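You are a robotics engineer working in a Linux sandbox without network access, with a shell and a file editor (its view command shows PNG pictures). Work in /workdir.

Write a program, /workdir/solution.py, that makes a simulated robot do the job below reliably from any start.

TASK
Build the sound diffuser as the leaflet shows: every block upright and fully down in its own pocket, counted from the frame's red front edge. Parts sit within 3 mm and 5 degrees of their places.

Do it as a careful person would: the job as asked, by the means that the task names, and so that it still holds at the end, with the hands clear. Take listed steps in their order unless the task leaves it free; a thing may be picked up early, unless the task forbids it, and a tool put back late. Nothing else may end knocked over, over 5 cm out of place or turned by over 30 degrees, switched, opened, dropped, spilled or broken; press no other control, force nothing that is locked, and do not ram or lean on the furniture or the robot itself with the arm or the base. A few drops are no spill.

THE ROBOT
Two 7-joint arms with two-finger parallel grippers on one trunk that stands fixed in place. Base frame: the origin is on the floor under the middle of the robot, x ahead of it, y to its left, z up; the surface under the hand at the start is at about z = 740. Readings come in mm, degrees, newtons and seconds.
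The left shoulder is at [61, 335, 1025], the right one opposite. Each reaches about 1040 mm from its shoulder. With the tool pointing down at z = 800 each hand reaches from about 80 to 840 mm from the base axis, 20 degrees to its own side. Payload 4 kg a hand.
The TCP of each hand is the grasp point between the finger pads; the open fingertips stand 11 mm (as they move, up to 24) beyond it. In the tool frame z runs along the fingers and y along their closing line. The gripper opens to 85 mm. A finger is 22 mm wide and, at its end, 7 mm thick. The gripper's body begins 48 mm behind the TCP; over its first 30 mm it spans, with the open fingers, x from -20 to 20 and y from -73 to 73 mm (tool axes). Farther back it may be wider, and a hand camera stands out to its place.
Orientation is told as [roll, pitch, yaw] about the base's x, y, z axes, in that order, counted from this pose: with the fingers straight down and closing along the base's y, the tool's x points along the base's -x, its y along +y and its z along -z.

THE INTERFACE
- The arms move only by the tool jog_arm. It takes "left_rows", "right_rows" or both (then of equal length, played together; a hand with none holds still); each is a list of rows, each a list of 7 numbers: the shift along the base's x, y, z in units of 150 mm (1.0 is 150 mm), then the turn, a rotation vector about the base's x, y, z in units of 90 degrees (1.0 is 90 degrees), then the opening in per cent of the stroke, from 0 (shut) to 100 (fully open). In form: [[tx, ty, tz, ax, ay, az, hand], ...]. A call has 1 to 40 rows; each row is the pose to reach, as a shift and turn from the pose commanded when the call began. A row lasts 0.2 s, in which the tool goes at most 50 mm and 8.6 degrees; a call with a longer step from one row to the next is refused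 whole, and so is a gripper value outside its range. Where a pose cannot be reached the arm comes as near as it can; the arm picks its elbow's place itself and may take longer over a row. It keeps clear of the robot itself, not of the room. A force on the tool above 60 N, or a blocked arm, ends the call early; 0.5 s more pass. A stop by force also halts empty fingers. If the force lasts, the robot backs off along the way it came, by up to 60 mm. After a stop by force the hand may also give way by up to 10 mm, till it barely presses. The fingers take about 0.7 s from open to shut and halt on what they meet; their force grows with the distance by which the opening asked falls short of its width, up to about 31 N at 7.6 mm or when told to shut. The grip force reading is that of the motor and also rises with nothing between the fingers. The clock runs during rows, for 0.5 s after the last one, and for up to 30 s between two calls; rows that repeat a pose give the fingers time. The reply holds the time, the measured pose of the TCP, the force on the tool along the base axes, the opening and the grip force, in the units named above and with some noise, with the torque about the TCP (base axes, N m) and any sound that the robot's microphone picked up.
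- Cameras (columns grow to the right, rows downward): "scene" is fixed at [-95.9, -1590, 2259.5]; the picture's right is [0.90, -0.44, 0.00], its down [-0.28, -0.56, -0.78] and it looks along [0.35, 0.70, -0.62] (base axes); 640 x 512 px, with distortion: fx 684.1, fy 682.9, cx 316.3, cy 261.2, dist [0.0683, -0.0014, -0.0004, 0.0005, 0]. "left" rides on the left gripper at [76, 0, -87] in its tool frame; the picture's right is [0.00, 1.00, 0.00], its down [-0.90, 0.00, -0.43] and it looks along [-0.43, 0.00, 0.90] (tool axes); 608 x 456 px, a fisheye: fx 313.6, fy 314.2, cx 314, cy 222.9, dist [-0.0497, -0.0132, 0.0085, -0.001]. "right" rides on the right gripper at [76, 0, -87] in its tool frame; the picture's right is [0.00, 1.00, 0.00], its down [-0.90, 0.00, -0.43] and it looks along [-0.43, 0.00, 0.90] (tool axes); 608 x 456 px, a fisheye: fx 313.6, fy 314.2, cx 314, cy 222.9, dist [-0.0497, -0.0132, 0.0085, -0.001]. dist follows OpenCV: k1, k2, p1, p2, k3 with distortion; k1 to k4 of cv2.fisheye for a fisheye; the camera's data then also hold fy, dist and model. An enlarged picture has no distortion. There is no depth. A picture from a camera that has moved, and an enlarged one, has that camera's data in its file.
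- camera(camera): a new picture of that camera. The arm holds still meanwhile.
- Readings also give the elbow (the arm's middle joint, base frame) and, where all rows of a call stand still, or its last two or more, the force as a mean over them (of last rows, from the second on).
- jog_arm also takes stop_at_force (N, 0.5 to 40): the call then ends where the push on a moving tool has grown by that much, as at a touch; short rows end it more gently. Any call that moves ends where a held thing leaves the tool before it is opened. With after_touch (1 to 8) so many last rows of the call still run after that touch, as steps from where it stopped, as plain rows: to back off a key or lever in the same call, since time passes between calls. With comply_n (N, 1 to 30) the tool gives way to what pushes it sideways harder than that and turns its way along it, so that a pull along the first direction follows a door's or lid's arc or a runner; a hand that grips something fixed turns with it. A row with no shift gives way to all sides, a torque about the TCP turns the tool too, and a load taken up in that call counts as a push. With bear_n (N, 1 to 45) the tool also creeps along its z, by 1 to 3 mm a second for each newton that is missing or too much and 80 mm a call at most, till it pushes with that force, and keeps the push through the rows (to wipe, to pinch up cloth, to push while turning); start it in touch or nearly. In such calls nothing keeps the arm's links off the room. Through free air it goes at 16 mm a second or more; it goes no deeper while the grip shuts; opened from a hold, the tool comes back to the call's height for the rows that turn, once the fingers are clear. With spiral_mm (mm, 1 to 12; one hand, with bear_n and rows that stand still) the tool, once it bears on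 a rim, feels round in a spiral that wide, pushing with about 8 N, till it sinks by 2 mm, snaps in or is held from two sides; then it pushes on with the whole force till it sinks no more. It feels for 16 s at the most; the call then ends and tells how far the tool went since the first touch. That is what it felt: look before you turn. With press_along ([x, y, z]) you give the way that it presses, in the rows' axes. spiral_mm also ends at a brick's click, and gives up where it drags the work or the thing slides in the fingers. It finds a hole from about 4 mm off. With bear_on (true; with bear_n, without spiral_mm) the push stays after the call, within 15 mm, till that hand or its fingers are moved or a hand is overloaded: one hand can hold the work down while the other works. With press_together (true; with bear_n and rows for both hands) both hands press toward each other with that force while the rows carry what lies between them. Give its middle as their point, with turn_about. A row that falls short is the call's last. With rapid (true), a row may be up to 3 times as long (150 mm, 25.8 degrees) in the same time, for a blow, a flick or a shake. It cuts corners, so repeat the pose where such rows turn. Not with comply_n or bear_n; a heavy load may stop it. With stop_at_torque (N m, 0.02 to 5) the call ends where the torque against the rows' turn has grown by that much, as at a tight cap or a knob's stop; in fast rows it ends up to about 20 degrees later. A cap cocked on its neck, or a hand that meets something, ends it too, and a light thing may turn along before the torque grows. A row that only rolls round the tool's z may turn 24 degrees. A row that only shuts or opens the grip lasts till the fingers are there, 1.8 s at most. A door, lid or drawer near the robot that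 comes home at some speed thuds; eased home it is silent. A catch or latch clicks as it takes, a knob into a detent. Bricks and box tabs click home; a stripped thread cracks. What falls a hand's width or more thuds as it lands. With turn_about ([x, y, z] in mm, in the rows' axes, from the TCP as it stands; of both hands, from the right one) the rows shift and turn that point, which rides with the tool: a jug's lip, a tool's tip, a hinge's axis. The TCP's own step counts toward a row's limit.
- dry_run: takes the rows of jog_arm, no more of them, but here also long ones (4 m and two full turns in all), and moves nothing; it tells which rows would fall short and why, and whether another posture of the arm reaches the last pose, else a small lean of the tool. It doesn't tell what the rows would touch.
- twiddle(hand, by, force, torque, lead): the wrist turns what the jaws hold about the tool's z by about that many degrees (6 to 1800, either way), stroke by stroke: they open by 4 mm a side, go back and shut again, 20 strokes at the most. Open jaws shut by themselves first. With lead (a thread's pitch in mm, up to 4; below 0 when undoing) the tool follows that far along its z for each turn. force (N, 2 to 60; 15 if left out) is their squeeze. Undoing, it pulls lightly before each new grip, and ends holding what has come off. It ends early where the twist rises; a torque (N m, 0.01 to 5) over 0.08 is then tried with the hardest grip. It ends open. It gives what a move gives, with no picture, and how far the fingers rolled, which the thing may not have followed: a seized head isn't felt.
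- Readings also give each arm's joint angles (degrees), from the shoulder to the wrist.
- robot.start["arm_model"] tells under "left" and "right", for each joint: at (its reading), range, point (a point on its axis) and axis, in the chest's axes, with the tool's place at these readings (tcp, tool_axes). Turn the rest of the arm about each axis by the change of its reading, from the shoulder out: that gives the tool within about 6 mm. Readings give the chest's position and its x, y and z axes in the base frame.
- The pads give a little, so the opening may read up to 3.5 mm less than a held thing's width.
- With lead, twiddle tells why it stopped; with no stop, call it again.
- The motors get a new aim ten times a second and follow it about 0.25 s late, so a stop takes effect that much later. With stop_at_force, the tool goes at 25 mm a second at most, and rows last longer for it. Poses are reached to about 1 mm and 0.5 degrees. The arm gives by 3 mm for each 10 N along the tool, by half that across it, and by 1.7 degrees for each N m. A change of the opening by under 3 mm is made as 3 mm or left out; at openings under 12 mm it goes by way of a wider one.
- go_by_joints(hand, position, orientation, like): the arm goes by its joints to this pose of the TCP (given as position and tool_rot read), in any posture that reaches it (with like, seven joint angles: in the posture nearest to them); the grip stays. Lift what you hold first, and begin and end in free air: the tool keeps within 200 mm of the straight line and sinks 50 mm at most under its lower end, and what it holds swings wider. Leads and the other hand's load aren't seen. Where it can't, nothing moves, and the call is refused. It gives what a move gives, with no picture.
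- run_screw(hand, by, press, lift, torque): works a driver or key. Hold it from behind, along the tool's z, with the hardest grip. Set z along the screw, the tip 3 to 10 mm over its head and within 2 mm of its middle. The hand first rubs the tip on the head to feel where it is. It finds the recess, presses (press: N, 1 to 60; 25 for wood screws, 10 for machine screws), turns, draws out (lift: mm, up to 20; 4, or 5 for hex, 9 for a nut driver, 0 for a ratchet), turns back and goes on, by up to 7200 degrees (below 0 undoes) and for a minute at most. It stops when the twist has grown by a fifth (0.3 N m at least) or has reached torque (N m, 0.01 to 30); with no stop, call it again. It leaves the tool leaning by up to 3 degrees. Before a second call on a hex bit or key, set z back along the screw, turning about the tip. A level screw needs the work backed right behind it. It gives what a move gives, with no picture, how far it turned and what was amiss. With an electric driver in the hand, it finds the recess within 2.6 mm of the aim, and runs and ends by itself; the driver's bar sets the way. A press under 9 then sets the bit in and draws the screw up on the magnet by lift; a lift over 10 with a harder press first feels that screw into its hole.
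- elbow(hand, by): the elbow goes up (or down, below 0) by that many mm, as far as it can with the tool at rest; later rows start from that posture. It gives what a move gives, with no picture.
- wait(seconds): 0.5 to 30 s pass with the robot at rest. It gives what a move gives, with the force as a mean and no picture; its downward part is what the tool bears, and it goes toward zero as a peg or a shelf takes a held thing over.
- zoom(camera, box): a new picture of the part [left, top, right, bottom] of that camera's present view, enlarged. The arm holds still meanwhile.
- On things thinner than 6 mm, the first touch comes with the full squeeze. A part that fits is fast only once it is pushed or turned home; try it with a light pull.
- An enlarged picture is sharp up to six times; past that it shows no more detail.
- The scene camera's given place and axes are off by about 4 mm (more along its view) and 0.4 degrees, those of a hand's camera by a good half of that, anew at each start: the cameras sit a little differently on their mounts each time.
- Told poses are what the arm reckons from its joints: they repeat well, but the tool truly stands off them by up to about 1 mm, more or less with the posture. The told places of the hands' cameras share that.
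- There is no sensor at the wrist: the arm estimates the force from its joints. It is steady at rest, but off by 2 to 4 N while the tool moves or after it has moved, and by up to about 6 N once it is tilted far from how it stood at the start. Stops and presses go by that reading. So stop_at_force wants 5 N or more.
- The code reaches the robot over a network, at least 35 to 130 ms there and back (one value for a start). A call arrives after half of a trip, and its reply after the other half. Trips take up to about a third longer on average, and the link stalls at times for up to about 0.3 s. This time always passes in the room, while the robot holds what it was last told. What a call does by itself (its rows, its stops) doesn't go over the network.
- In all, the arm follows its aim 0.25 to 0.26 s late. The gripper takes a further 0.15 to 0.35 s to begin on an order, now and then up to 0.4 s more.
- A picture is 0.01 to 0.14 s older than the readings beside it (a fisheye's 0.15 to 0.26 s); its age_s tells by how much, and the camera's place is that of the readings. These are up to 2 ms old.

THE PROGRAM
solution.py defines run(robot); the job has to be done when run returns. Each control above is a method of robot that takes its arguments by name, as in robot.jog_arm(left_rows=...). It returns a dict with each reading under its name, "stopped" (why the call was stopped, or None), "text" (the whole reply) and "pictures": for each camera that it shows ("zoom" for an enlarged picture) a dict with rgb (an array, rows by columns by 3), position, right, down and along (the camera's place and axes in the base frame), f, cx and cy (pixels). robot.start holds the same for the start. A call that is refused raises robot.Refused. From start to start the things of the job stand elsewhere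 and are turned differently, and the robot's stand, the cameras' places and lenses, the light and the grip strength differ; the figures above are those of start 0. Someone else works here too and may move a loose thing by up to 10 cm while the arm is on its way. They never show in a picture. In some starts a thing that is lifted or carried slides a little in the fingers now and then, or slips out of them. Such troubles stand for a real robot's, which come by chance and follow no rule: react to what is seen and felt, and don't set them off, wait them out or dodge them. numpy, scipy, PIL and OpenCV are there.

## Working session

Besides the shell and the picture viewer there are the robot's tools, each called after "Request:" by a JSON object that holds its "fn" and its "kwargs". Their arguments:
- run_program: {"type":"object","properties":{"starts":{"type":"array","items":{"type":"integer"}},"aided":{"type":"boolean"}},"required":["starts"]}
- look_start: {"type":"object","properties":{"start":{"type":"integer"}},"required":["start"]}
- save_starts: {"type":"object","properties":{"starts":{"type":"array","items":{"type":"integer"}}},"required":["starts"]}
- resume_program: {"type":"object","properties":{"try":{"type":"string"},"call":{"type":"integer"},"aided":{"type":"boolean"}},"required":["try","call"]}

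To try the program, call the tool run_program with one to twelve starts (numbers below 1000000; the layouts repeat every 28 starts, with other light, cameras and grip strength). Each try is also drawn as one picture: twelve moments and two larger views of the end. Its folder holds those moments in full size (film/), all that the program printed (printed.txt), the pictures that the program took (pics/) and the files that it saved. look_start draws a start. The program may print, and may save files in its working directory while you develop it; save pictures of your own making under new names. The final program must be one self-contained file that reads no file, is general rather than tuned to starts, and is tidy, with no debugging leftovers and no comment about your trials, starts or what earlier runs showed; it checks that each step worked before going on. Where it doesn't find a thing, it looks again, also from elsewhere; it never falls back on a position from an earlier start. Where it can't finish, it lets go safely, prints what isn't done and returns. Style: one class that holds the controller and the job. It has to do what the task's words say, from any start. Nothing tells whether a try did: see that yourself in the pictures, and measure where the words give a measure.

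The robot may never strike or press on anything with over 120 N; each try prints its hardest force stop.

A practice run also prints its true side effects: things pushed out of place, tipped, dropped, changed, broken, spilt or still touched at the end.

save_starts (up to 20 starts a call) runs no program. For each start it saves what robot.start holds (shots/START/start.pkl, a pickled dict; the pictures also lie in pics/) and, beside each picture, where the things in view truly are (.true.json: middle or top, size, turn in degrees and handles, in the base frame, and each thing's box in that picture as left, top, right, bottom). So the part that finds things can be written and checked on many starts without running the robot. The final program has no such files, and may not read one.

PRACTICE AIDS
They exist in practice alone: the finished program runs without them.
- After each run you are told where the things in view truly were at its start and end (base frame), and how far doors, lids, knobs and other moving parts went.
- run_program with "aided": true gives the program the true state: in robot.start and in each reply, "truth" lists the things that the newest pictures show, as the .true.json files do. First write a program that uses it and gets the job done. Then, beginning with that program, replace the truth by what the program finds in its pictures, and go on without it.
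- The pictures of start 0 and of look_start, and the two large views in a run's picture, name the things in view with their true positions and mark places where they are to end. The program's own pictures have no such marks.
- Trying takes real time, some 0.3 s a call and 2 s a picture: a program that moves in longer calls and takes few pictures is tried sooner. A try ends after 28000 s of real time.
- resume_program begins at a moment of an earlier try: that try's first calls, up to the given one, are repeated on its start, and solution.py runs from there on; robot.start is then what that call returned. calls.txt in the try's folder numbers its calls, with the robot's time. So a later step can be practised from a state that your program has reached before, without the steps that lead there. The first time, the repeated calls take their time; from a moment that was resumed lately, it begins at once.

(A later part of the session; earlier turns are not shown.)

Request:
{"fn": "run_program", "kwargs": {"starts": [0,1,3,4], "aided": true}}

```text
start 0: the program ran to its end; ended at 777 s after 566 calls; force stops 0; side effects: none; picture: runs/009_start0/film.png
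truly, at the start (base frame, mm): diffuser frame middle [693.0, -50.0, 755.0], turned -88.0 degrees; cream diffuser block middle [602.0, 181.0, 757.0], turned -90.0 degrees; cream diffuser block middle [583.0, -377.0, 757.0], turned -77.0 degrees; cream diffuser block middle [488.0, 368.0, 757.0], turned -2.0 degrees; cream diffuser block middle [583.0, -291.0, 757.0], turned -66.0 degrees; orange diffuser block middle [510.0, -312.0, 768.0], turned -93.0 degrees; orange diffuser block middle [534.0, -199.0, 768.0], turned -73.0 degrees; cream diffuser block middle [601.0, 297.0, 757.0], turned -60.0 degrees; orange diffuser block middle [495.0, 85.0, 768.0], turned -98.0 degrees; orange diffuser block middle [681.0, -215.0, 768.0], turned 86.0 degrees; teal diffuser block middle [699.0, 212.0, 779.0], turned -95.0 degrees; teal diffuser block middle [667.0, 152.0, 779.0], turned -86.0 degrees; orange diffuser block middle [707.0, -332.0, 768.0], turned -107.0 degrees; teal diffuser block middle [707.0, 325.0, 779.0], turned -72.0 degrees; teal diffuser block middle [782.0, -411.0, 779.0], turned -63.0 degrees; teal diffuser block middle [679.0, -414.0, 779.0], turned -59.0 degrees
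truly, at the end (base frame, mm): diffuser frame middle [693.0, -50.0, 755.0], turned -88.0 degrees; cream diffuser block middle [632.0, -99.0, 775.0], turned -88.0 degrees; cream diffuser block middle [681.0, -143.0, 775.0], turned -88.0 degrees; cream diffuser block middle [674.0, 41.0, 775.0], turned 2.0 degrees; cream diffuser block middle [770.0, -47.0, 780.0], turned -88.0 degrees; orange diffuser block middle [725.0, -96.0, 786.0], turned -88.0 degrees; orange diffuser block middle [630.0, -6.0, 786.0], turned -88.0 degrees; cream diffuser block middle [722.0, -4.0, 780.0], turned -88.0 degrees; orange diffuser block middle [765.0, 44.0, 786.0], turned -88.0 degrees; orange diffuser block middle [677.0, -51.0, 786.0], turned 92.0 degrees; teal diffuser block middle [631.0, -53.0, 797.0], turned -87.0 degrees; teal diffuser block middle [719.0, 42.0, 797.0], turned 2.0 degrees; orange diffuser block middle [773.0, -140.0, 786.0], turned -87.0 degrees; teal diffuser block middle [675.0, -5.0, 797.0], turned -88.0 degrees; teal diffuser block middle [770.0, -94.0, 797.0], turned -87.0 degrees; teal diffuser block middle [635.0, -144.0, 797.0], turned -88.0 degrees
Not done: no block is seated in column 3, row 4.
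clock 776.9 real 676

start 1: the program ran to its end; ended at 943 s after 646 calls; force stops 0; side effects: none; picture: runs/009_start1/film.png
truly, at the start (base frame, mm): diffuser frame middle [725.0, -142.0, 755.0], turned 167.0 degrees; cream diffuser block middle [566.0, 114.0, 757.0], turned -127.0 degrees; cream diffuser block middle [515.0, -582.0, 757.0], turned 78.0 degrees; cream diffuser block middle [488.0, 235.0, 757.0], turned -167.0 degrees; cream diffuser block middle [618.0, -429.0, 757.0], turned -84.0 degrees; orange diffuser block middle [533.0, -430.0, 768.0], turned -70.0 degrees; orange diffuser block middle [489.0, -248.0, 768.0], turned -119.0 degrees; cream diffuser block middle [457.0, 53.0, 757.0], turned -114.0 degrees; orange diffuser block middle [506.0, -11.0, 768.0], turned -86.0 degrees; orange diffuser block middle [608.0, -326.0, 768.0], turned -94.0 degrees; teal diffuser block middle [717.0, 109.0, 779.0], turned -91.0 degrees; teal diffuser block middle [657.0, 36.0, 779.0], turned -95.0 degrees; orange diffuser block middle [691.0, -353.0, 768.0], turned -75.0 degrees; teal diffuser block middle [673.0, 179.0, 779.0], turned -96.0 degrees; teal diffuser block middle [733.0, -564.0, 779.0], turned -93.0 degrees; teal diffuser block middle [748.0, -455.0, 779.0], turned -128.0 degrees
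truly, at the end (base frame, mm): diffuser frame middle [724.0, -142.0, 755.0], turned 168.0 degrees; cream diffuser block middle [817.0, -147.0, 775.0], turned 168.0 degrees; cream diffuser block middle [708.0, -216.0, 775.0], turned 78.0 degrees; cream diffuser block middle [637.0, -107.0, 775.0], turned 168.0 degrees; cream diffuser block middle [762.0, -182.0, 775.0], turned -103.0 degrees; orange diffuser block middle [728.0, -126.0, 786.0], turned -102.0 degrees; orange diffuser block middle [618.0, -196.0, 786.0], turned -102.0 degrees; cream diffuser block middle [692.0, -72.0, 775.0], turned -102.0 degrees; orange diffuser block middle [673.0, -162.0, 786.0], turned -102.0 degrees; orange diffuser block middle [783.0, -91.0, 786.0], turned -103.0 degrees; teal diffuser block middle [648.0, -62.0, 797.0], turned -102.0 degrees; teal diffuser block middle [773.0, -136.0, 797.0], turned -103.0 degrees; orange diffuser block middle [798.0, -236.0, 786.0], turned -102.0 degrees; teal diffuser block middle [737.0, -82.0, 797.0], turned -103.0 degrees; teal diffuser block middle [663.0, -206.0, 797.0], turned -102.0 degrees; teal diffuser block middle [808.0, -192.0, 797.0], turned -12.0 degrees
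  ~~~^^^^^^^^^^^^^^^^^^^^^^^^^^^^^^^^^^^
  File "solution.py", line 799, in <genexpr>
    if not all(self.play(part) for part in parts):
               ~~~~~~~~~^^^^^^
  File "solution.py", line 789, in play
    self.reading = self.robot.jog_arm(**self.rows(path), **options)
                   ~~~~~~~~~~~~~~~~~~^^^^^^^^^^^^^^^^^^^^^^^^^^^^^^
  File "solution.py", line 1399, in call
    if r.get("clock", 0) > LIMIT or _COUNT["search"] > SEARCHES: raise SystemError("dev limit")
                                                                 ^^^^^^^^^^^^^^^^^^^^^^^^^^^^^^
SystemError: dev limit

clock 938.2 real 825

start 3: the program ran to its end; ended at 822 s after 574 calls; force stops 0; side effects: none; picture: runs/009_start3/film.png
truly, at the start (base frame, mm): diffuser frame middle [499.0, -156.0, 755.0], turned 3.0 degrees; cream diffuser block middle [386.0, 1.0, 757.0], turned -128.0 degrees; cream diffuser block middle [518.0, -526.0, 757.0], turned -85.0 degrees; cream diffuser block middle [381.0, 218.0, 757.0], turned -100.0 degrees; cream diffuser block middle [539.0, -407.0, 757.0], turned -78.0 degrees; orange diffuser block middle [362.0, -411.0, 768.0], turned -132.0 degrees; orange diffuser block middle [488.0, -339.0, 768.0], turned -84.0 degrees; cream diffuser block middle [519.0, 124.0, 757.0], turned 79.0 degrees; orange diffuser block middle [459.0, 2.0, 768.0], turned -79.0 degrees; orange diffuser block middle [613.0, -338.0, 768.0], turned -4.0 degrees; teal diffuser block middle [675.0, 124.0, 779.0], turned -105.0 degrees; teal diffuser block middle [560.0, 54.0, 779.0], turned -55.0 degrees; orange diffuser block middle [547.0, -330.0, 768.0], turned -90.0 degrees; teal diffuser block middle [591.0, 201.0, 779.0], turned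 -71.0 degrees; teal diffuser block middle [590.0, -572.0, 779.0], turned -110.0 degrees; teal diffuser block middle [620.0, -476.0, 779.0], turned -108.0 degrees
truly, at the end (base frame, mm): diffuser frame middle [499.0, -156.0, 755.0], turned 3.0 degrees; cream diffuser block middle [496.0, -80.0, 775.0], turned -177.0 degrees; cream diffuser block middle [548.0, -216.0, 775.0], turned -87.0 degrees; cream diffuser block middle [592.0, -167.0, 775.0], turned -177.0 degrees; cream diffuser block middle [452.0, -128.0, 775.0], turned 3.0 degrees; orange diffuser block middle [404.0, -84.0, 786.0], turned -177.0 degrees; orange diffuser block middle [587.0, -77.0, 786.0], turned -88.0 degrees; cream diffuser block middle [408.0, -177.0, 775.0], turned 3.0 degrees; orange diffuser block middle [544.0, -124.0, 786.0], turned -87.0 degrees; orange diffuser block middle [500.0, -173.0, 786.0], turned 3.0 degrees; teal diffuser block middle [453.0, -175.0, 797.0], turned -177.0 degrees; teal diffuser block middle [593.0, -214.0, 797.0], turned -87.0 degrees; orange diffuser block middle [456.0, -220.0, 786.0], turned -87.0 degrees; teal diffuser block middle [406.0, -131.0, 797.0], turned -177.0 degrees; teal diffuser block middle [541.0, -79.0, 797.0], turned -88.0 degrees; teal diffuser block middle [501.0, -218.0, 797.0], turned -87.0 degrees
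Not done: no block is seated in column 1, row 2.
clock 821.8 real 722

start 4: the program ran to its end; ended at 922 s after 631 calls; force stops 0; side effects: none; picture: runs/009_start4/film.png
truly, at the start (base frame, mm): diffuser frame middle [647.0, 47.0, 755.0], turned -97.0 degrees; cream diffuser block middle [540.0, 291.0, 757.0], turned -97.0 degrees; cream diffuser block middle [576.0, -378.0, 757.0], turned -90.0 degrees; cream diffuser block middle [618.0, 477.0, 757.0], turned -146.0 degrees; cream diffuser block middle [460.0, -142.0, 757.0], turned -61.0 degrees; orange diffuser block middle [496.0, -283.0, 768.0], turned -69.0 degrees; orange diffuser block middle [530.0, -133.0, 768.0], turned -62.0 degrees; cream diffuser block middle [454.0, 328.0, 757.0], turned -77.0 degrees; orange diffuser block middle [506.0, 231.0, 768.0], turned -85.0 degrees; orange diffuser block middle [665.0, -148.0, 768.0], turned -86.0 degrees; teal diffuser block middle [663.0, 311.0, 779.0], turned -104.0 degrees; teal diffuser block middle [625.0, 222.0, 779.0], turned -76.0 degrees; orange diffuser block middle [609.0, -217.0, 768.0], turned -88.0 degrees; teal diffuser block middle [624.0, 399.0, 779.0], turned -86.0 degrees; teal diffuser block middle [677.0, -371.0, 779.0], turned -113.0 degrees; teal diffuser block middle [621.0, -299.0, 779.0], turned -67.0 degrees
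truly, at the end (base frame, mm): diffuser frame middle [647.0, 47.0, 755.0], turned -97.0 degrees; cream diffuser block middle [682.0, 90.0, 775.0], turned 173.0 degrees; cream diffuser block middle [642.0, 140.0, 775.0], turned -7.0 degrees; cream diffuser block middle [723.0, 38.0, 775.0], turned -97.0 degrees; cream diffuser block middle [621.0, -42.0, 780.0], turned -96.0 degrees; orange diffuser block middle [591.0, 100.0, 786.0], turned -7.0 degrees; orange diffuser block middle [631.0, 49.0, 786.0], turned -7.0 degrees; cream diffuser block middle [581.0, 9.0, 775.0], turned -97.0 degrees; orange diffuser block middle [734.0, 129.0, 786.0], turned -97.0 degrees; orange diffuser block middle [712.0, -53.0, 786.0], turned -97.0 degrees; teal diffuser block middle [586.0, 54.0, 797.0], turned 173.0 degrees; teal diffuser block middle [637.0, 95.0, 797.0], turned -97.0 degrees; orange diffuser block middle [672.0, -2.0, 786.0], turned -97.0 degrees; teal diffuser block middle [688.0, 135.0, 797.0], turned -96.0 degrees; teal diffuser block middle [574.0, -37.0, 797.0], turned -96.0 degrees; teal diffuser block middle [718.0, -7.0, 797.0], turned -97.0 degrees
  ~~~^^^^^^^^^^^^^^^^^^^^^^^^^^^^^^^^^^^
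  File "solution.py", line 799, in <genexpr>
    if not all(self.play(part) for part in parts):
               ~~~~~~~~~^^^^^^
  File "solution.py", line 789, in play
    self.reading = self.robot.jog_arm(**self.rows(path), **options)
                   ~~~~~~~~~~~~~~~~~~^^^^^^^^^^^^^^^^^^^^^^^^^^^^^^
  File "solution.py", line 1399, in call
    if r.get("clock", 0) > LIMIT or _COUNT["search"] > SEARCHES: raise SystemError("dev limit")
                                                                 ^^^^^^^^^^^^^^^^^^^^^^^^^^^^^^
SystemError: dev limit

clock 912.7 real 793
```

```bash
cd /workdir; head -95 runs/009_start0/debug.txt | cut -c1-200; for s in 0 1 3 4; do echo == $s; grep -n "DROPPED\|stopped\|short\|rehearse\|width\|gone\|unseated\|found\|not shown\|elbow\|missing" runs/009_start$s/debug.txt | sed 's/\(\[[0-9]*\]\)\+/[..]/' | cut -c1-210 | head -24; done
```

```text
[6][8][10][12][15][17][19][21]frame [698.2  -54.81 740.  ] -87.89 0.56
[23][25][28][30]mount left [-0.03 -0.72 -2.75] [-0.22 -0.08  0.07] 0.81
[34][36][39][41]mount right [-2.09 -1.77  0.07] [ 0.06 -0.14 -0.07] 0.78
[43]plan (np.float32(1.0), ['obcto', 'tcbob', 'ctobc', 'botct'])
[45]plan (np.float32(1.0), ['obcto', 'tcbob', 'ctobc', 'botct'])
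leaflet [935.09  26.9  865.69] [-0.84 -0.12  0.54]
missing {'cream': 0, 'orange': 0, 'teal': 0, 'brown': 0}
70 cream [ 583.4  -378.89  757.  ] -> (4, 1) right 8 13 2 2.27
elbow 1215.1 1370.9 [-0.03  0.5   0.  ] None
[50]  look [-0.6   0.46 -0.  ] 1.0 36 62.0
[54]  close [-0.27 -0.77 -0.  ] 0.48 0.97 40
[58]  held [-0.6   0.51  1.69] [0. 0. 0.] 0.69 63
  hover [-0.24  0.21 -0.32] 0.01
[62]  held [ 0.46  0.35 -0.79] [-0.   -0.01  0.  ] 0.83 63
  low [0.1  0.06 0.59] 0.02 0.95 159 [0.12 0.09]
  miss [ 0.43 -0.35  0.  ]
[66]  held [-3.89  0.29  3.06] [ 0.  -5.1 -0. ] 0.8 64
  insert 0 0 gap -6.08 [1.0, -2.0, 0.9]
[69]  seat (4, 1) [ 0.7  -0.04  0.7 ] 0.13 0.74 36
116 cream [ 582.8  -291.74  757.  ] -> (2, 3) right 25 24 2 2.71
[73]  look [ 0.    0.04 -0.  ] 1.0 36 62.0
[77]  close [-0.32 -0.77 -0.  ] 0.15 0.94 36
[81]  held [ 0.87  0.06 -0.3 ] [ 0. -0.  0.] 0.64 48
  hover [1.44 0.87 0.94] 0.04
[85]  held [-7.66  1.05  4.3 ] [  0.01 -12.03  -0.  ] 0.85 48
  low [ 0.02 -0.21  0.37] 0.04 0.97 97 [0.09 0.13]
  miss [ 0.46 -0.53  0.  ]
[89]  held [-0.23  0.09  0.33] [ 0.  0. -0.] 0.85 48
  insert 0 0 gap -0.15 [1.8, -3.4, 1.2]
[92]  seat (2, 3) [-2.43  0.24  2.75] 0.16 0.69 36
150 cream [487.99 368.44 757.  ] -> (0, 1) left 18 -3 2 2.24
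[97]  look [-0.01 -0.07 -0.  ] 1.0 36 62.0
[101]  close [ 0.28 -0.56 -0.  ] 0.25 0.94 36
[105]  held [-1.1  -1.07  1.55] [ 0.    1.82 -0.01] 0.81 64
  hover [-2.85 -0.31 -0.86] 0.29
[109]  held [ 0.34  0.65 -0.38] [ 0.   -1.65 -0.  ] 0.89 64
  low [ 0.62 -0.15  0.12] 0.01 0.98 163 [0.1  0.08]
  miss [-0.32 -0.85  0.  ]
  miss [-0.42  0.65  0.  ]
  miss [-0.12  0.45  0.  ]
stopped stopped in row 8 (left hand): the force on the tool changed by as much as was asked; the commanded pose now lies on the row's line, as far along as th [669.5  40.1 806.7]
[115]  held [ 0.35  0.03 -0.44] [ 0.  0. -0.] 0.78 64
  insert 0 0 gap 7.56 [-0.8, -0.3, 1.3]
[117]  held [0.01 0.16 0.56] [ 0. -0. -0.] 0.77 64
  low [-0.13  0.11  0.04] 0.02 0.98 178 [0.09 0.08]
  miss [-0.14 -0.49  0.  ]
[121]  held [-5.73 -0.05  3.6 ] [-0.   -9.55 -0.  ] 0.88 48
  insert 0 0 gap -8.56 [-0.4, 0.9, 2.7]
[124]  seat (0, 1) [ 0.22  0.66 -0.33] 0.18 0.91 36
198 cream [601.82 181.07 757.  ] -> (3, 0) left 25 0 2 2.73
[128]  look [ 0.71 -0.12 -0.  ] 1.0 36 62.0
[132]  close [-0.25 -0.26 -0.  ] 0.03 0.92 36
[136]  held [-3.5  -0.15  3.99] [-0.01 -0.    0.01] 0.64 48
  hover [-1.21  0.06  0.34] 0.1
[140]  held [ 1.86 -0.24 -2.15] [-0. -0.  0.] 0.73 48
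  low [0.82 0.75 0.43] 0.07 0.98 216 [0.07 0.07]
  miss [ 0.07 -0.16  0.  ]
[144]  held [-4.41  0.1   1.3 ] [  0.   -11.92   0.  ] 0.9 48
  insert 0 0 gap -7.53 [-2.3, 0.1, 0.8]
[147]  seat (3, 0) [-0.27  0.12  0.6 ] 0.1 1.0 36
231 cream [601.45 296.76 757.  ] -> (1, 2) left 25 30 2 2.89
[151]  look [-0.1   1.26 -0.  ] 0.86 36 62.0
[155]  close [-0.05  0.03 -0.  ] 1.26 0.72 36
[159]  held [-0.85 -0.44  0.62] [-0. -0. -0.] 0.78 48
  hover [-0.62  0.3   0.64] 0.1
[163]  held [-6.23  0.09  3.66] [-0.   -7.98  0.  ] 0.87 48
  low [ 0.24 -0.94 -0.13] 0.05 0.92 124 [0.1 0.1]
  miss [0.12 0.11 0.  ]
[167]  held [ 0.08 -0.08  0.13] [-0.  0.  0.] 0.84 48
  insert 0 0 gap 1.76 [-0.9, 2.6, 3.5]
[170]  seat (1, 2) [-3.85 -0.45  4.33] 90.03 0.81 34
unseated (1, 2)
[172][174][177][179]  seat (2, 3) [2.13 0.69 0.9 ] 1.46 0.46 116
missing {'cream': 0, 'orange': 0, 'teal': 0, 'brown': 0}
274 orange [ 509.22 -313.51  768.  ] -> (3, 2) right 18 -3 2 0.73
[183]  look [-1.   -0.03 -0.  ] 1.0 36 62.0
[187]  close [ 0.9  -0.27 -0.  ] 0.01 1.0 36
[191]  held [-0.39  0.27  0.33] [ 0.   -0.02  0.  ] 0.78 66
  hover [1.26 0.06 1.05] 0.14
[195]  held [-0.74  0.81  0.02] [0.   0.01 0.01] 0.75 65
  low [-0.1  -0.54  0.28] 0.01 0.78 153 [0.09 0.1 ]
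  miss [-0.61 -0.66  0.  ]
  miss [ 0.89 -0.16  0.  ]
  miss [-0.11  0.24  0.  ]
[201]  held [-1.15  0.13  1.44] [-0.    0.01 -0.  ] 0.82 64
  insert 0 0 gap -2.63 [0.1, -3.3, -0.5]
[204]  seat (3, 2) [-0.1  -0.57 -1.11] 0.35 1.0 36
309 orange [ 532.72 -200.18  768.  ] -> (1, 0) right 18 18 2 0.81
elbow 1193.1 1296.9 [-0.22  0.41  0.06] None
[209]  look [ 1.62  0.14 -0.  ] 1.0 36 62.0
[213]  close [-0.37 -0.17 -0.  ] 0.46 0.84 34
[217]  held [-1.19  0.83  1.78] [ 0.   -0.01  0.01] 0.88 64
  hover [0.81 0.83 0.09] 0.03
[221]  held [-0.05 -0.14 -0.34] [0.   0.02 0.  ] 0.79 65
  low [-0.6  -0.19  0.32] 0.07 0.88 185 [0.07 0.08]
== 0
7:missing {'cream': 0, 'orange': 0, 'teal': 0, 'brown': 0}
9:elbow 1215.1 1370.9 [-0.03  0.5   0.  ] None
41:stopped stopped in row 8 (left hand): the force on the tool changed by as much as was asked; the commanded pose now lies on the row's line, as far along as th [669.5  40.1 806.7]
72:unseated (1, 2)
74:missing {'cream': 0, 'orange': 0, 'teal': 0, 'brown': 0}
89:elbow 1193.1 1296.9 [-0.22  0.41  0.06] None
166:stopped stopped in row 9 (left hand): the force on the tool changed by as much as was asked; the commanded pose now lies on the row's line, as far along as th [671.2  -5.3 851.1]
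198:elbow 1199.2 1284.9 [-0.15  0.43 -0.27] None
261:unseated (2, 3)
271:missing {'cream': 0, 'orange': 0, 'teal': 0, 'brown': 0}
278:unseated (2, 3)
== 1
7:missing {'cream': 0, 'orange': 0, 'teal': 0, 'brown': 0}
57:stopped stopped in row 6 (left hand): the held thing left the tool; the commanded pose is now the measured one [481.7 233.4 900. ]
58:DROPPED cream [481.7 233.4 900. ] 28.8
60:found cream [524.19 277.94 757.  ] 0.0 0.92
61:missing {'cream': 0, 'orange': 0, 'teal': 0, 'brown': 0}
73:unseated (4, 1)
74:[..]missing {'cream': 0, 'orange': 0, 'teal': 0, 'brown': 0}
121:[..]gone orange [ 532.29 -429.79  768.  ] 0.0 35 0.0 1.0
122:[..]found orange [ 515.88 -333.6   768.  ] 0.0 0.95
123:missing {'cream': 0, 'orange': 0, 'teal': 0, 'brown': 0}
132:stopped stopped in row 9 (right hand): the force on the tool changed by as much as was asked; the commanded pose now lies on the row's line, as far along as t [ 723.1 -124.5  828.8]
146:stopped stopped in row 5 (right hand): the held thing left the tool; the commanded pose is now the measured one [ 746.2 -451.1  936. ]
147:DROPPED teal [ 745.9 -451.4  943.3] 0.0
148:[..]found teal [ 699.34 -503.51  760.  ] 90.0 0.84
149:missing {'cream': 0, 'orange': 0, 'teal': 0, 'brown': 0}
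218:[..]frame not shown 0.22 85
230:[..]frame not shown 0.39 81
265:unseated (1, 2)
271:missing {'cream': 1, 'orange': 0, 'teal': 0, 'brown': 0}
274:missing {'cream': 1, 'orange': 0, 'teal': 0, 'brown': 0}
279:missing {'cream': 1, 'orange': 0, 'teal': 0, 'brown': 0}
280:[..]missing {'cream': 1, 'orange': 0, 'teal': 0, 'brown': 0}
== 3
7:missing {'cream': 0, 'orange': 0, 'teal': 0, 'brown': 0}
123:[..]frame not shown 0.67 33
176:stopped stopped in row 8 (left hand): the force on the tool changed by as much as was asked; the commanded pose now lies on the row's line, as far along as th [ 453.7 -173.8  853.2]
183:stopped stopped in row 8 (left hand): the force on the tool changed by as much as was asked; the commanded pose now lies on the row's line, as far along as th [ 453.9 -174.1  853.7]
190:stopped stopped in row 8 (left hand): the force on the tool changed by as much as was asked; the commanded pose now lies on the row's line, as far along as th [ 454.3 -175.2  853.6]
200:[..]frame not shown 0.81 37
210:[..]frame not shown 0.43 99
235:[..]frame not shown 0.3 12
260:unseated (0, 1)
262:unseated (1, 2)
263:missing {'cream': 1, 'orange': 0, 'teal': 0, 'brown': 0}
269:missing {'cream': 0, 'orange': 0, 'teal': 0, 'brown': 0}
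271:unseated (0, 1)
== 4
9:missing {'cream': 0, 'orange': 0, 'teal': 0, 'brown': 0}
18:stopped stopped in row 9 (right hand): the force on the tool changed by as much as was asked; the commanded pose now lies on the row's line, as far along as t [614.6 -42.  805.4]
27:stopped stopped in row 2 (right hand): the held thing left the tool; the commanded pose is now the measured one [640.7 132.1 874.4]
28:DROPPED cream [640.4 132.3 898.4] 0.0
30:missing {'cream': 0, 'orange': 0, 'teal': 0, 'brown': 0}
54:[..]frame not shown 0.29 20
70:stopped stopped in row 5 (left hand): the held thing left the tool; the commanded pose is now the measured one [500.5 230.4 899.4]
71:DROPPED orange [500.  230.2 921.4] 0.0
73:unseated (4, 1)
74:found orange [489.76 214.4  768.  ] 0.0 0.87
75:missing {'cream': 1, 'orange': 0, 'teal': 0, 'brown': 0}
76:[..]missing {'cream': 0, 'orange': 0, 'teal': 0, 'brown': 0}
160:[..]frame not shown 0.92 13
174:stopped stopped in row 4 (right hand): the held thing left the tool; the commanded pose is now the measured one [ 616.2 -299.7  915.2]
175:DROPPED teal [ 616.8 -299.6  942. ] 0.0
177:unseated (4, 1)
178:found teal [ 579.6  -348.82  760.  ] 90.0 0.88
179:missing {'cream': 1, 'orange': 0, 'teal': 0, 'brown': 0}
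180:[..]missing {'cream': 0, 'orange': 0, 'teal': 0, 'brown': 0}
193:rehearse right hand would fall short: row 6, 7, 8 (row 6: joint 1, 6 at its end (1 is at the shoulder); short by 53.0 mm and 16.0 degrees; another posture of the arm reaches the last pose) [ 579.09 -393.91 
206:elbow 1183.1 1296.0 [ 0.38 -0.33 -0.26] None
209:stopped stopped in row 4 (right hand): the held thing left the tool; the commanded pose is now the measured one [ 643.5 -102.   964.6]
210:[..]DROPPED brown [ 643.5 -102.   964.6] 17.6
213:found brown [ 572.4  -147.99  760.  ] 90.0 0.94
```

```bash
cd /workdir && wc -l src/*.py && cat src/a_geometry.py && cat build.py
```

```text
  207 src/a_geometry.py
  451 src/b_vision.py
   63 src/c_planning.py
  650 src/d_controller.py
   37 src/z_dev.py
 1408 total
"""Builds the sound diffuser that the leaflet shows.

Lengths are in mm and angles in degrees, in the robot's base frame unless a name says otherwise.
"""
import functools
import itertools
from types import SimpleNamespace

import cv2
import numpy as np
from scipy.ndimage import gaussian_filter1d, maximum_filter
from scipy.optimize import linear_sum_assignment
from scipy.spatial.transform import Rotation

TABLE = 740.0
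UP = np.array([0.0, 0.0, 1.0])

# The kit. The kinds are listed in the order of the leaflet's steps.
HEIGHTS = {"cream": 34.0, "orange": 56.0, "teal": 78.0, "brown": 100.0}
SIDE = 40.0
ROUNDING = 0.9
GLARE = 0.27  # a face seen under a smaller cosine mirrors the room and loses its colour
COLUMNS, ROWS = 5, 4
CELLS = list(itertools.product(range(COLUMNS), range(ROWS)))
PITCH = 46.0
POCKET = 41.2
FLOOR, SHOULDER, RIM = 18.0, 28.0, 30.0  # of a pocket, above the table
BOARD = (-123.0, 123.0, -114.0, 100.0)  # left, right, front, back, from the middle of the grid
RED_EDGE = (-121.5, 121.5, -112.5, -97.5)
LEAFLET = ((-345, 95), (-95, 245), (-8, 8))  # rightward, upward and outward from the middle of its plan

# The robot.
HANDS = {"left": 1, "right": -1}
TOOL_AT_ZERO = np.diag([-1.0, 1.0, -1.0])
STROKE = 85.0
WRIST = 309.5  # from the TCP
LOW_ELBOW = 1230.0
PARKING = np.array([380.0, 520.0, 1020.0])  # of the left hand
FRAME_ZOOM, LEAFLET_ZOOM = [144, 20, 484, 360], [154, 0, 474, 240]
GRIP_ZOOM, POCKET_ZOOM = [184, 120, 444, 380], [164, 70, 464, 370]

# The work. Areas are given as least and greatest x, then y.
TABLE_AREA, FRAME_AREA, SPARE_AREA = (250, 1000, -780, 780), (280, 950, -450, 450), (380, 760, -440, 450)
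SPARE_MIDDLE = np.array([480.0, 0.0, TABLE])
LEANS = (18, 25, 33, 40, 46, 52, 8, -10, -38, -46)  # of the fingers, from the block's axis
PICK_OPENINGS, RELEASE = (62.0, 54.0, 48.0), 52.0
HEADROOM = 18.0
OVER_RIM = RIM - FLOOR + 5  # how far above its seat a block is lined up
TOUCH = 9.0  # newtons
NUDGES = ((0, 0), (0, 0), (1.3, 0), (-1.3, 0), (0, 1.3), (0, -1.3))  # aims tried at a pocket, ahead and to the left
MOVES_PER_KIND = 25


# ---------------------------------------------------------------- geometry

def turned(vector):
    return Rotation.from_rotvec(vector, degrees=True).as_matrix()


def turn_between(start, end):
    return Rotation.from_matrix(end @ start.T).as_rotvec(degrees=True)


def unit(vectors):
    return vectors / np.maximum(np.linalg.norm(vectors, axis=-1, keepdims=True), 1e-9)


def wrapped(angle):
    return (angle + 180.0) % 360.0 - 180.0


def bearing(vector):
    return np.degrees(np.arctan2(vector[1], vector[0]))


def level(heading):
    return np.array([np.cos(np.radians(heading)), np.sin(np.radians(heading)), 0.0])


def attitude(heading, lean):
    """Tool axes with the fingers leaning towards the heading and the camera on that side."""
    return turned(UP * heading) @ turned([0.0, -lean, 0.0]) @ np.diag([1.0, -1.0, -1.0])


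def pose(centre, axes, **more):
    return SimpleNamespace(centre=np.array(centre, float), axes=np.array(axes, float), **more)


ORIGIN = pose(np.zeros(3), np.eye(3))


def changed(thing, **changes):
    return SimpleNamespace(**{**vars(thing), **changes})


def shifted(thing, by):
    return changed(thing, centre=thing.centre + by)


def apart(one, other):
    """The distance and the angle between two poses."""
    return np.linalg.norm(one.centre - other.centre), np.linalg.norm(turn_between(one.axes, other.axes))


def carried(thing, by):
    """A thing given in the coordinates of a pose, in the coordinates which that pose is given in."""
    return changed(thing, centre=by.centre + by.axes @ thing.centre, axes=by.axes @ thing.axes)


def relative(thing, to):
    return changed(thing, centre=(thing.centre - to.centre) @ to.axes, axes=to.axes.T @ thing.axes)


def slab(*spans):
    """A box along its owner's axes, from three (low, high) pairs."""
    spans = np.array(spans, float)
    return pose(spans.mean(1), np.eye(3), half=np.abs(spans[:, 1] - spans[:, 0]) / 2)


def block_at(kind, centre, axes):
    return pose(centre, axes, half=np.array([SIDE, SIDE, HEIGHTS[kind]]) / 2, kind=kind)


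def corners(box):
    return box.centre + (np.array(list(itertools.product((-1, 1), repeat=3))) * box.half) @ box.axes.T


def top_of(box):
    return corners(box)[:, 2].max()


def bottom_of(box):
    return corners(box)[:, 2].min()


def tilt_of(block):
    return np.degrees(np.arccos(min(1.0, abs(block.axes[2, 2]))))


def skin(box, spacing):
    """Points all over the faces of a box."""
    steps = [np.linspace(-1, 1, int(np.ceil(2 * half / spacing)) + 1) for half in box.half]
    grid = np.stack(np.meshgrid(*steps), -1).reshape(-1, 3)
    return box.centre + (grid[np.abs(grid).max(1) == 1] * box.half) @ box.axes.T


def clearance(points, boxes):
    """The least distance of the points from the boxes, below zero where one lies inside."""
    least = 1000.0
    for box in boxes:
        out = np.abs((points - box.centre) @ box.axes) - box.half
        least = min(least, (np.linalg.norm(np.maximum(out, 0), axis=1) + np.minimum(out.max(1), 0)).min())
    return least


def hidden(points, eye, boxes):
    """Which of the points a box hides from the eye."""
    result = np.zeros(len(points), bool)
    rays = points - eye
    for box in boxes:
        origin, steps = (eye - box.centre) @ box.axes, rays @ box.axes
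        steps = np.where(np.abs(steps) < 1e-9, 1e-9, steps)
        low, high = (-box.half - origin) / steps, (box.half - origin) / steps
        enter, leave = np.minimum(low, high).max(1), np.maximum(low, high).min(1)
        result |= (enter < leave) & (leave > 0) & (enter < 0.995)
    return result


def pocket_middle(cell):
    """The middle of a pocket's floor in the frame's coordinates; row 0 lies at the red edge."""
    return np.array([(cell[0] - (COLUMNS - 1) / 2) * PITCH, (cell[1] - (ROWS - 1) / 2) * PITCH, FLOOR])


def seated(kind, cell, frame):
    return carried(block_at(kind, pocket_middle(cell) + UP * HEIGHTS[kind] / 2, np.eye(3)), frame)


def frame_boxes(frame):
    """The board and the grid of walls."""
    wide, deep = COLUMNS * PITCH - POCKET / 2 - PITCH * 2, ROWS * PITCH - POCKET / 2 - PITCH * 1.5
    return [carried(slab(BOARD[:2], BOARD[2:], (0, FLOOR)), frame),
            carried(slab((-wide, wide), (-deep, deep), (0, RIM)), frame)]


def fingertip(opening):
    """How far the fingertips stand beyond the TCP; the fingers swing on links."""
    return np.sqrt(57.15 ** 2 - (opening / 2 - 4.9) ** 2) - 32.7


def finger_boxes(opening):
    tip, inner = fingertip(opening), opening / 2
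    boxes = [slab((-20, 20), (-46, 46), (-100, -58))]
    for side in (-1, 1):
        boxes += [slab((-11, 11), (side * inner, side * (inner + 9)), (tip - 37, tip)),
                  slab((-14, 14), (side * (inner + 1), side * (inner + 17)), (tip - 46, tip - 33)),
                  slab((-14, 14), (side * inner, side * (inner + 32)), (tip - 58, tip - 43)),
                  slab((-20, 20), (side * min(inner, 14), side * (59 + inner / 3)), (-95, tip - 54))]
    return boxes


def hand_boxes(opening):
    """The fingers, the wrist, the box at its back and the two camera housings, in tool coordinates."""
    return finger_boxes(opening) + [
        slab((-39, 39), (-39, 39), (-220, -82)), slab((-57, -30), (-14, 14), (-120, -79)),
        slab((35, 100), (-14, 14), (-125, -82)), slab((35, 78), (-46, 46), (-180, -122))]


import sys,re
parts=['a_geometry','b_vision','c_planning','d_controller']
def source(dev):
    s=''.join(open(f'/workdir/src/{p}.py').read() for p in parts)
    if not dev: s=''.join(l for l in s.splitlines(True) if not l.rstrip().endswith('# DBG'))
    return s
if __name__=='__main__':
    dev=len(sys.argv)>1
    s=source(dev)
    if dev:
        s+=open('/workdir/src/z_dev.py').read()
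        for f in sys.argv[2:]: s+='\n'+open(f).read()
    open('/workdir/solution.py','w').write(s); compile(s,'solution.py','exec'); print(len(s.splitlines()),'lines')
```

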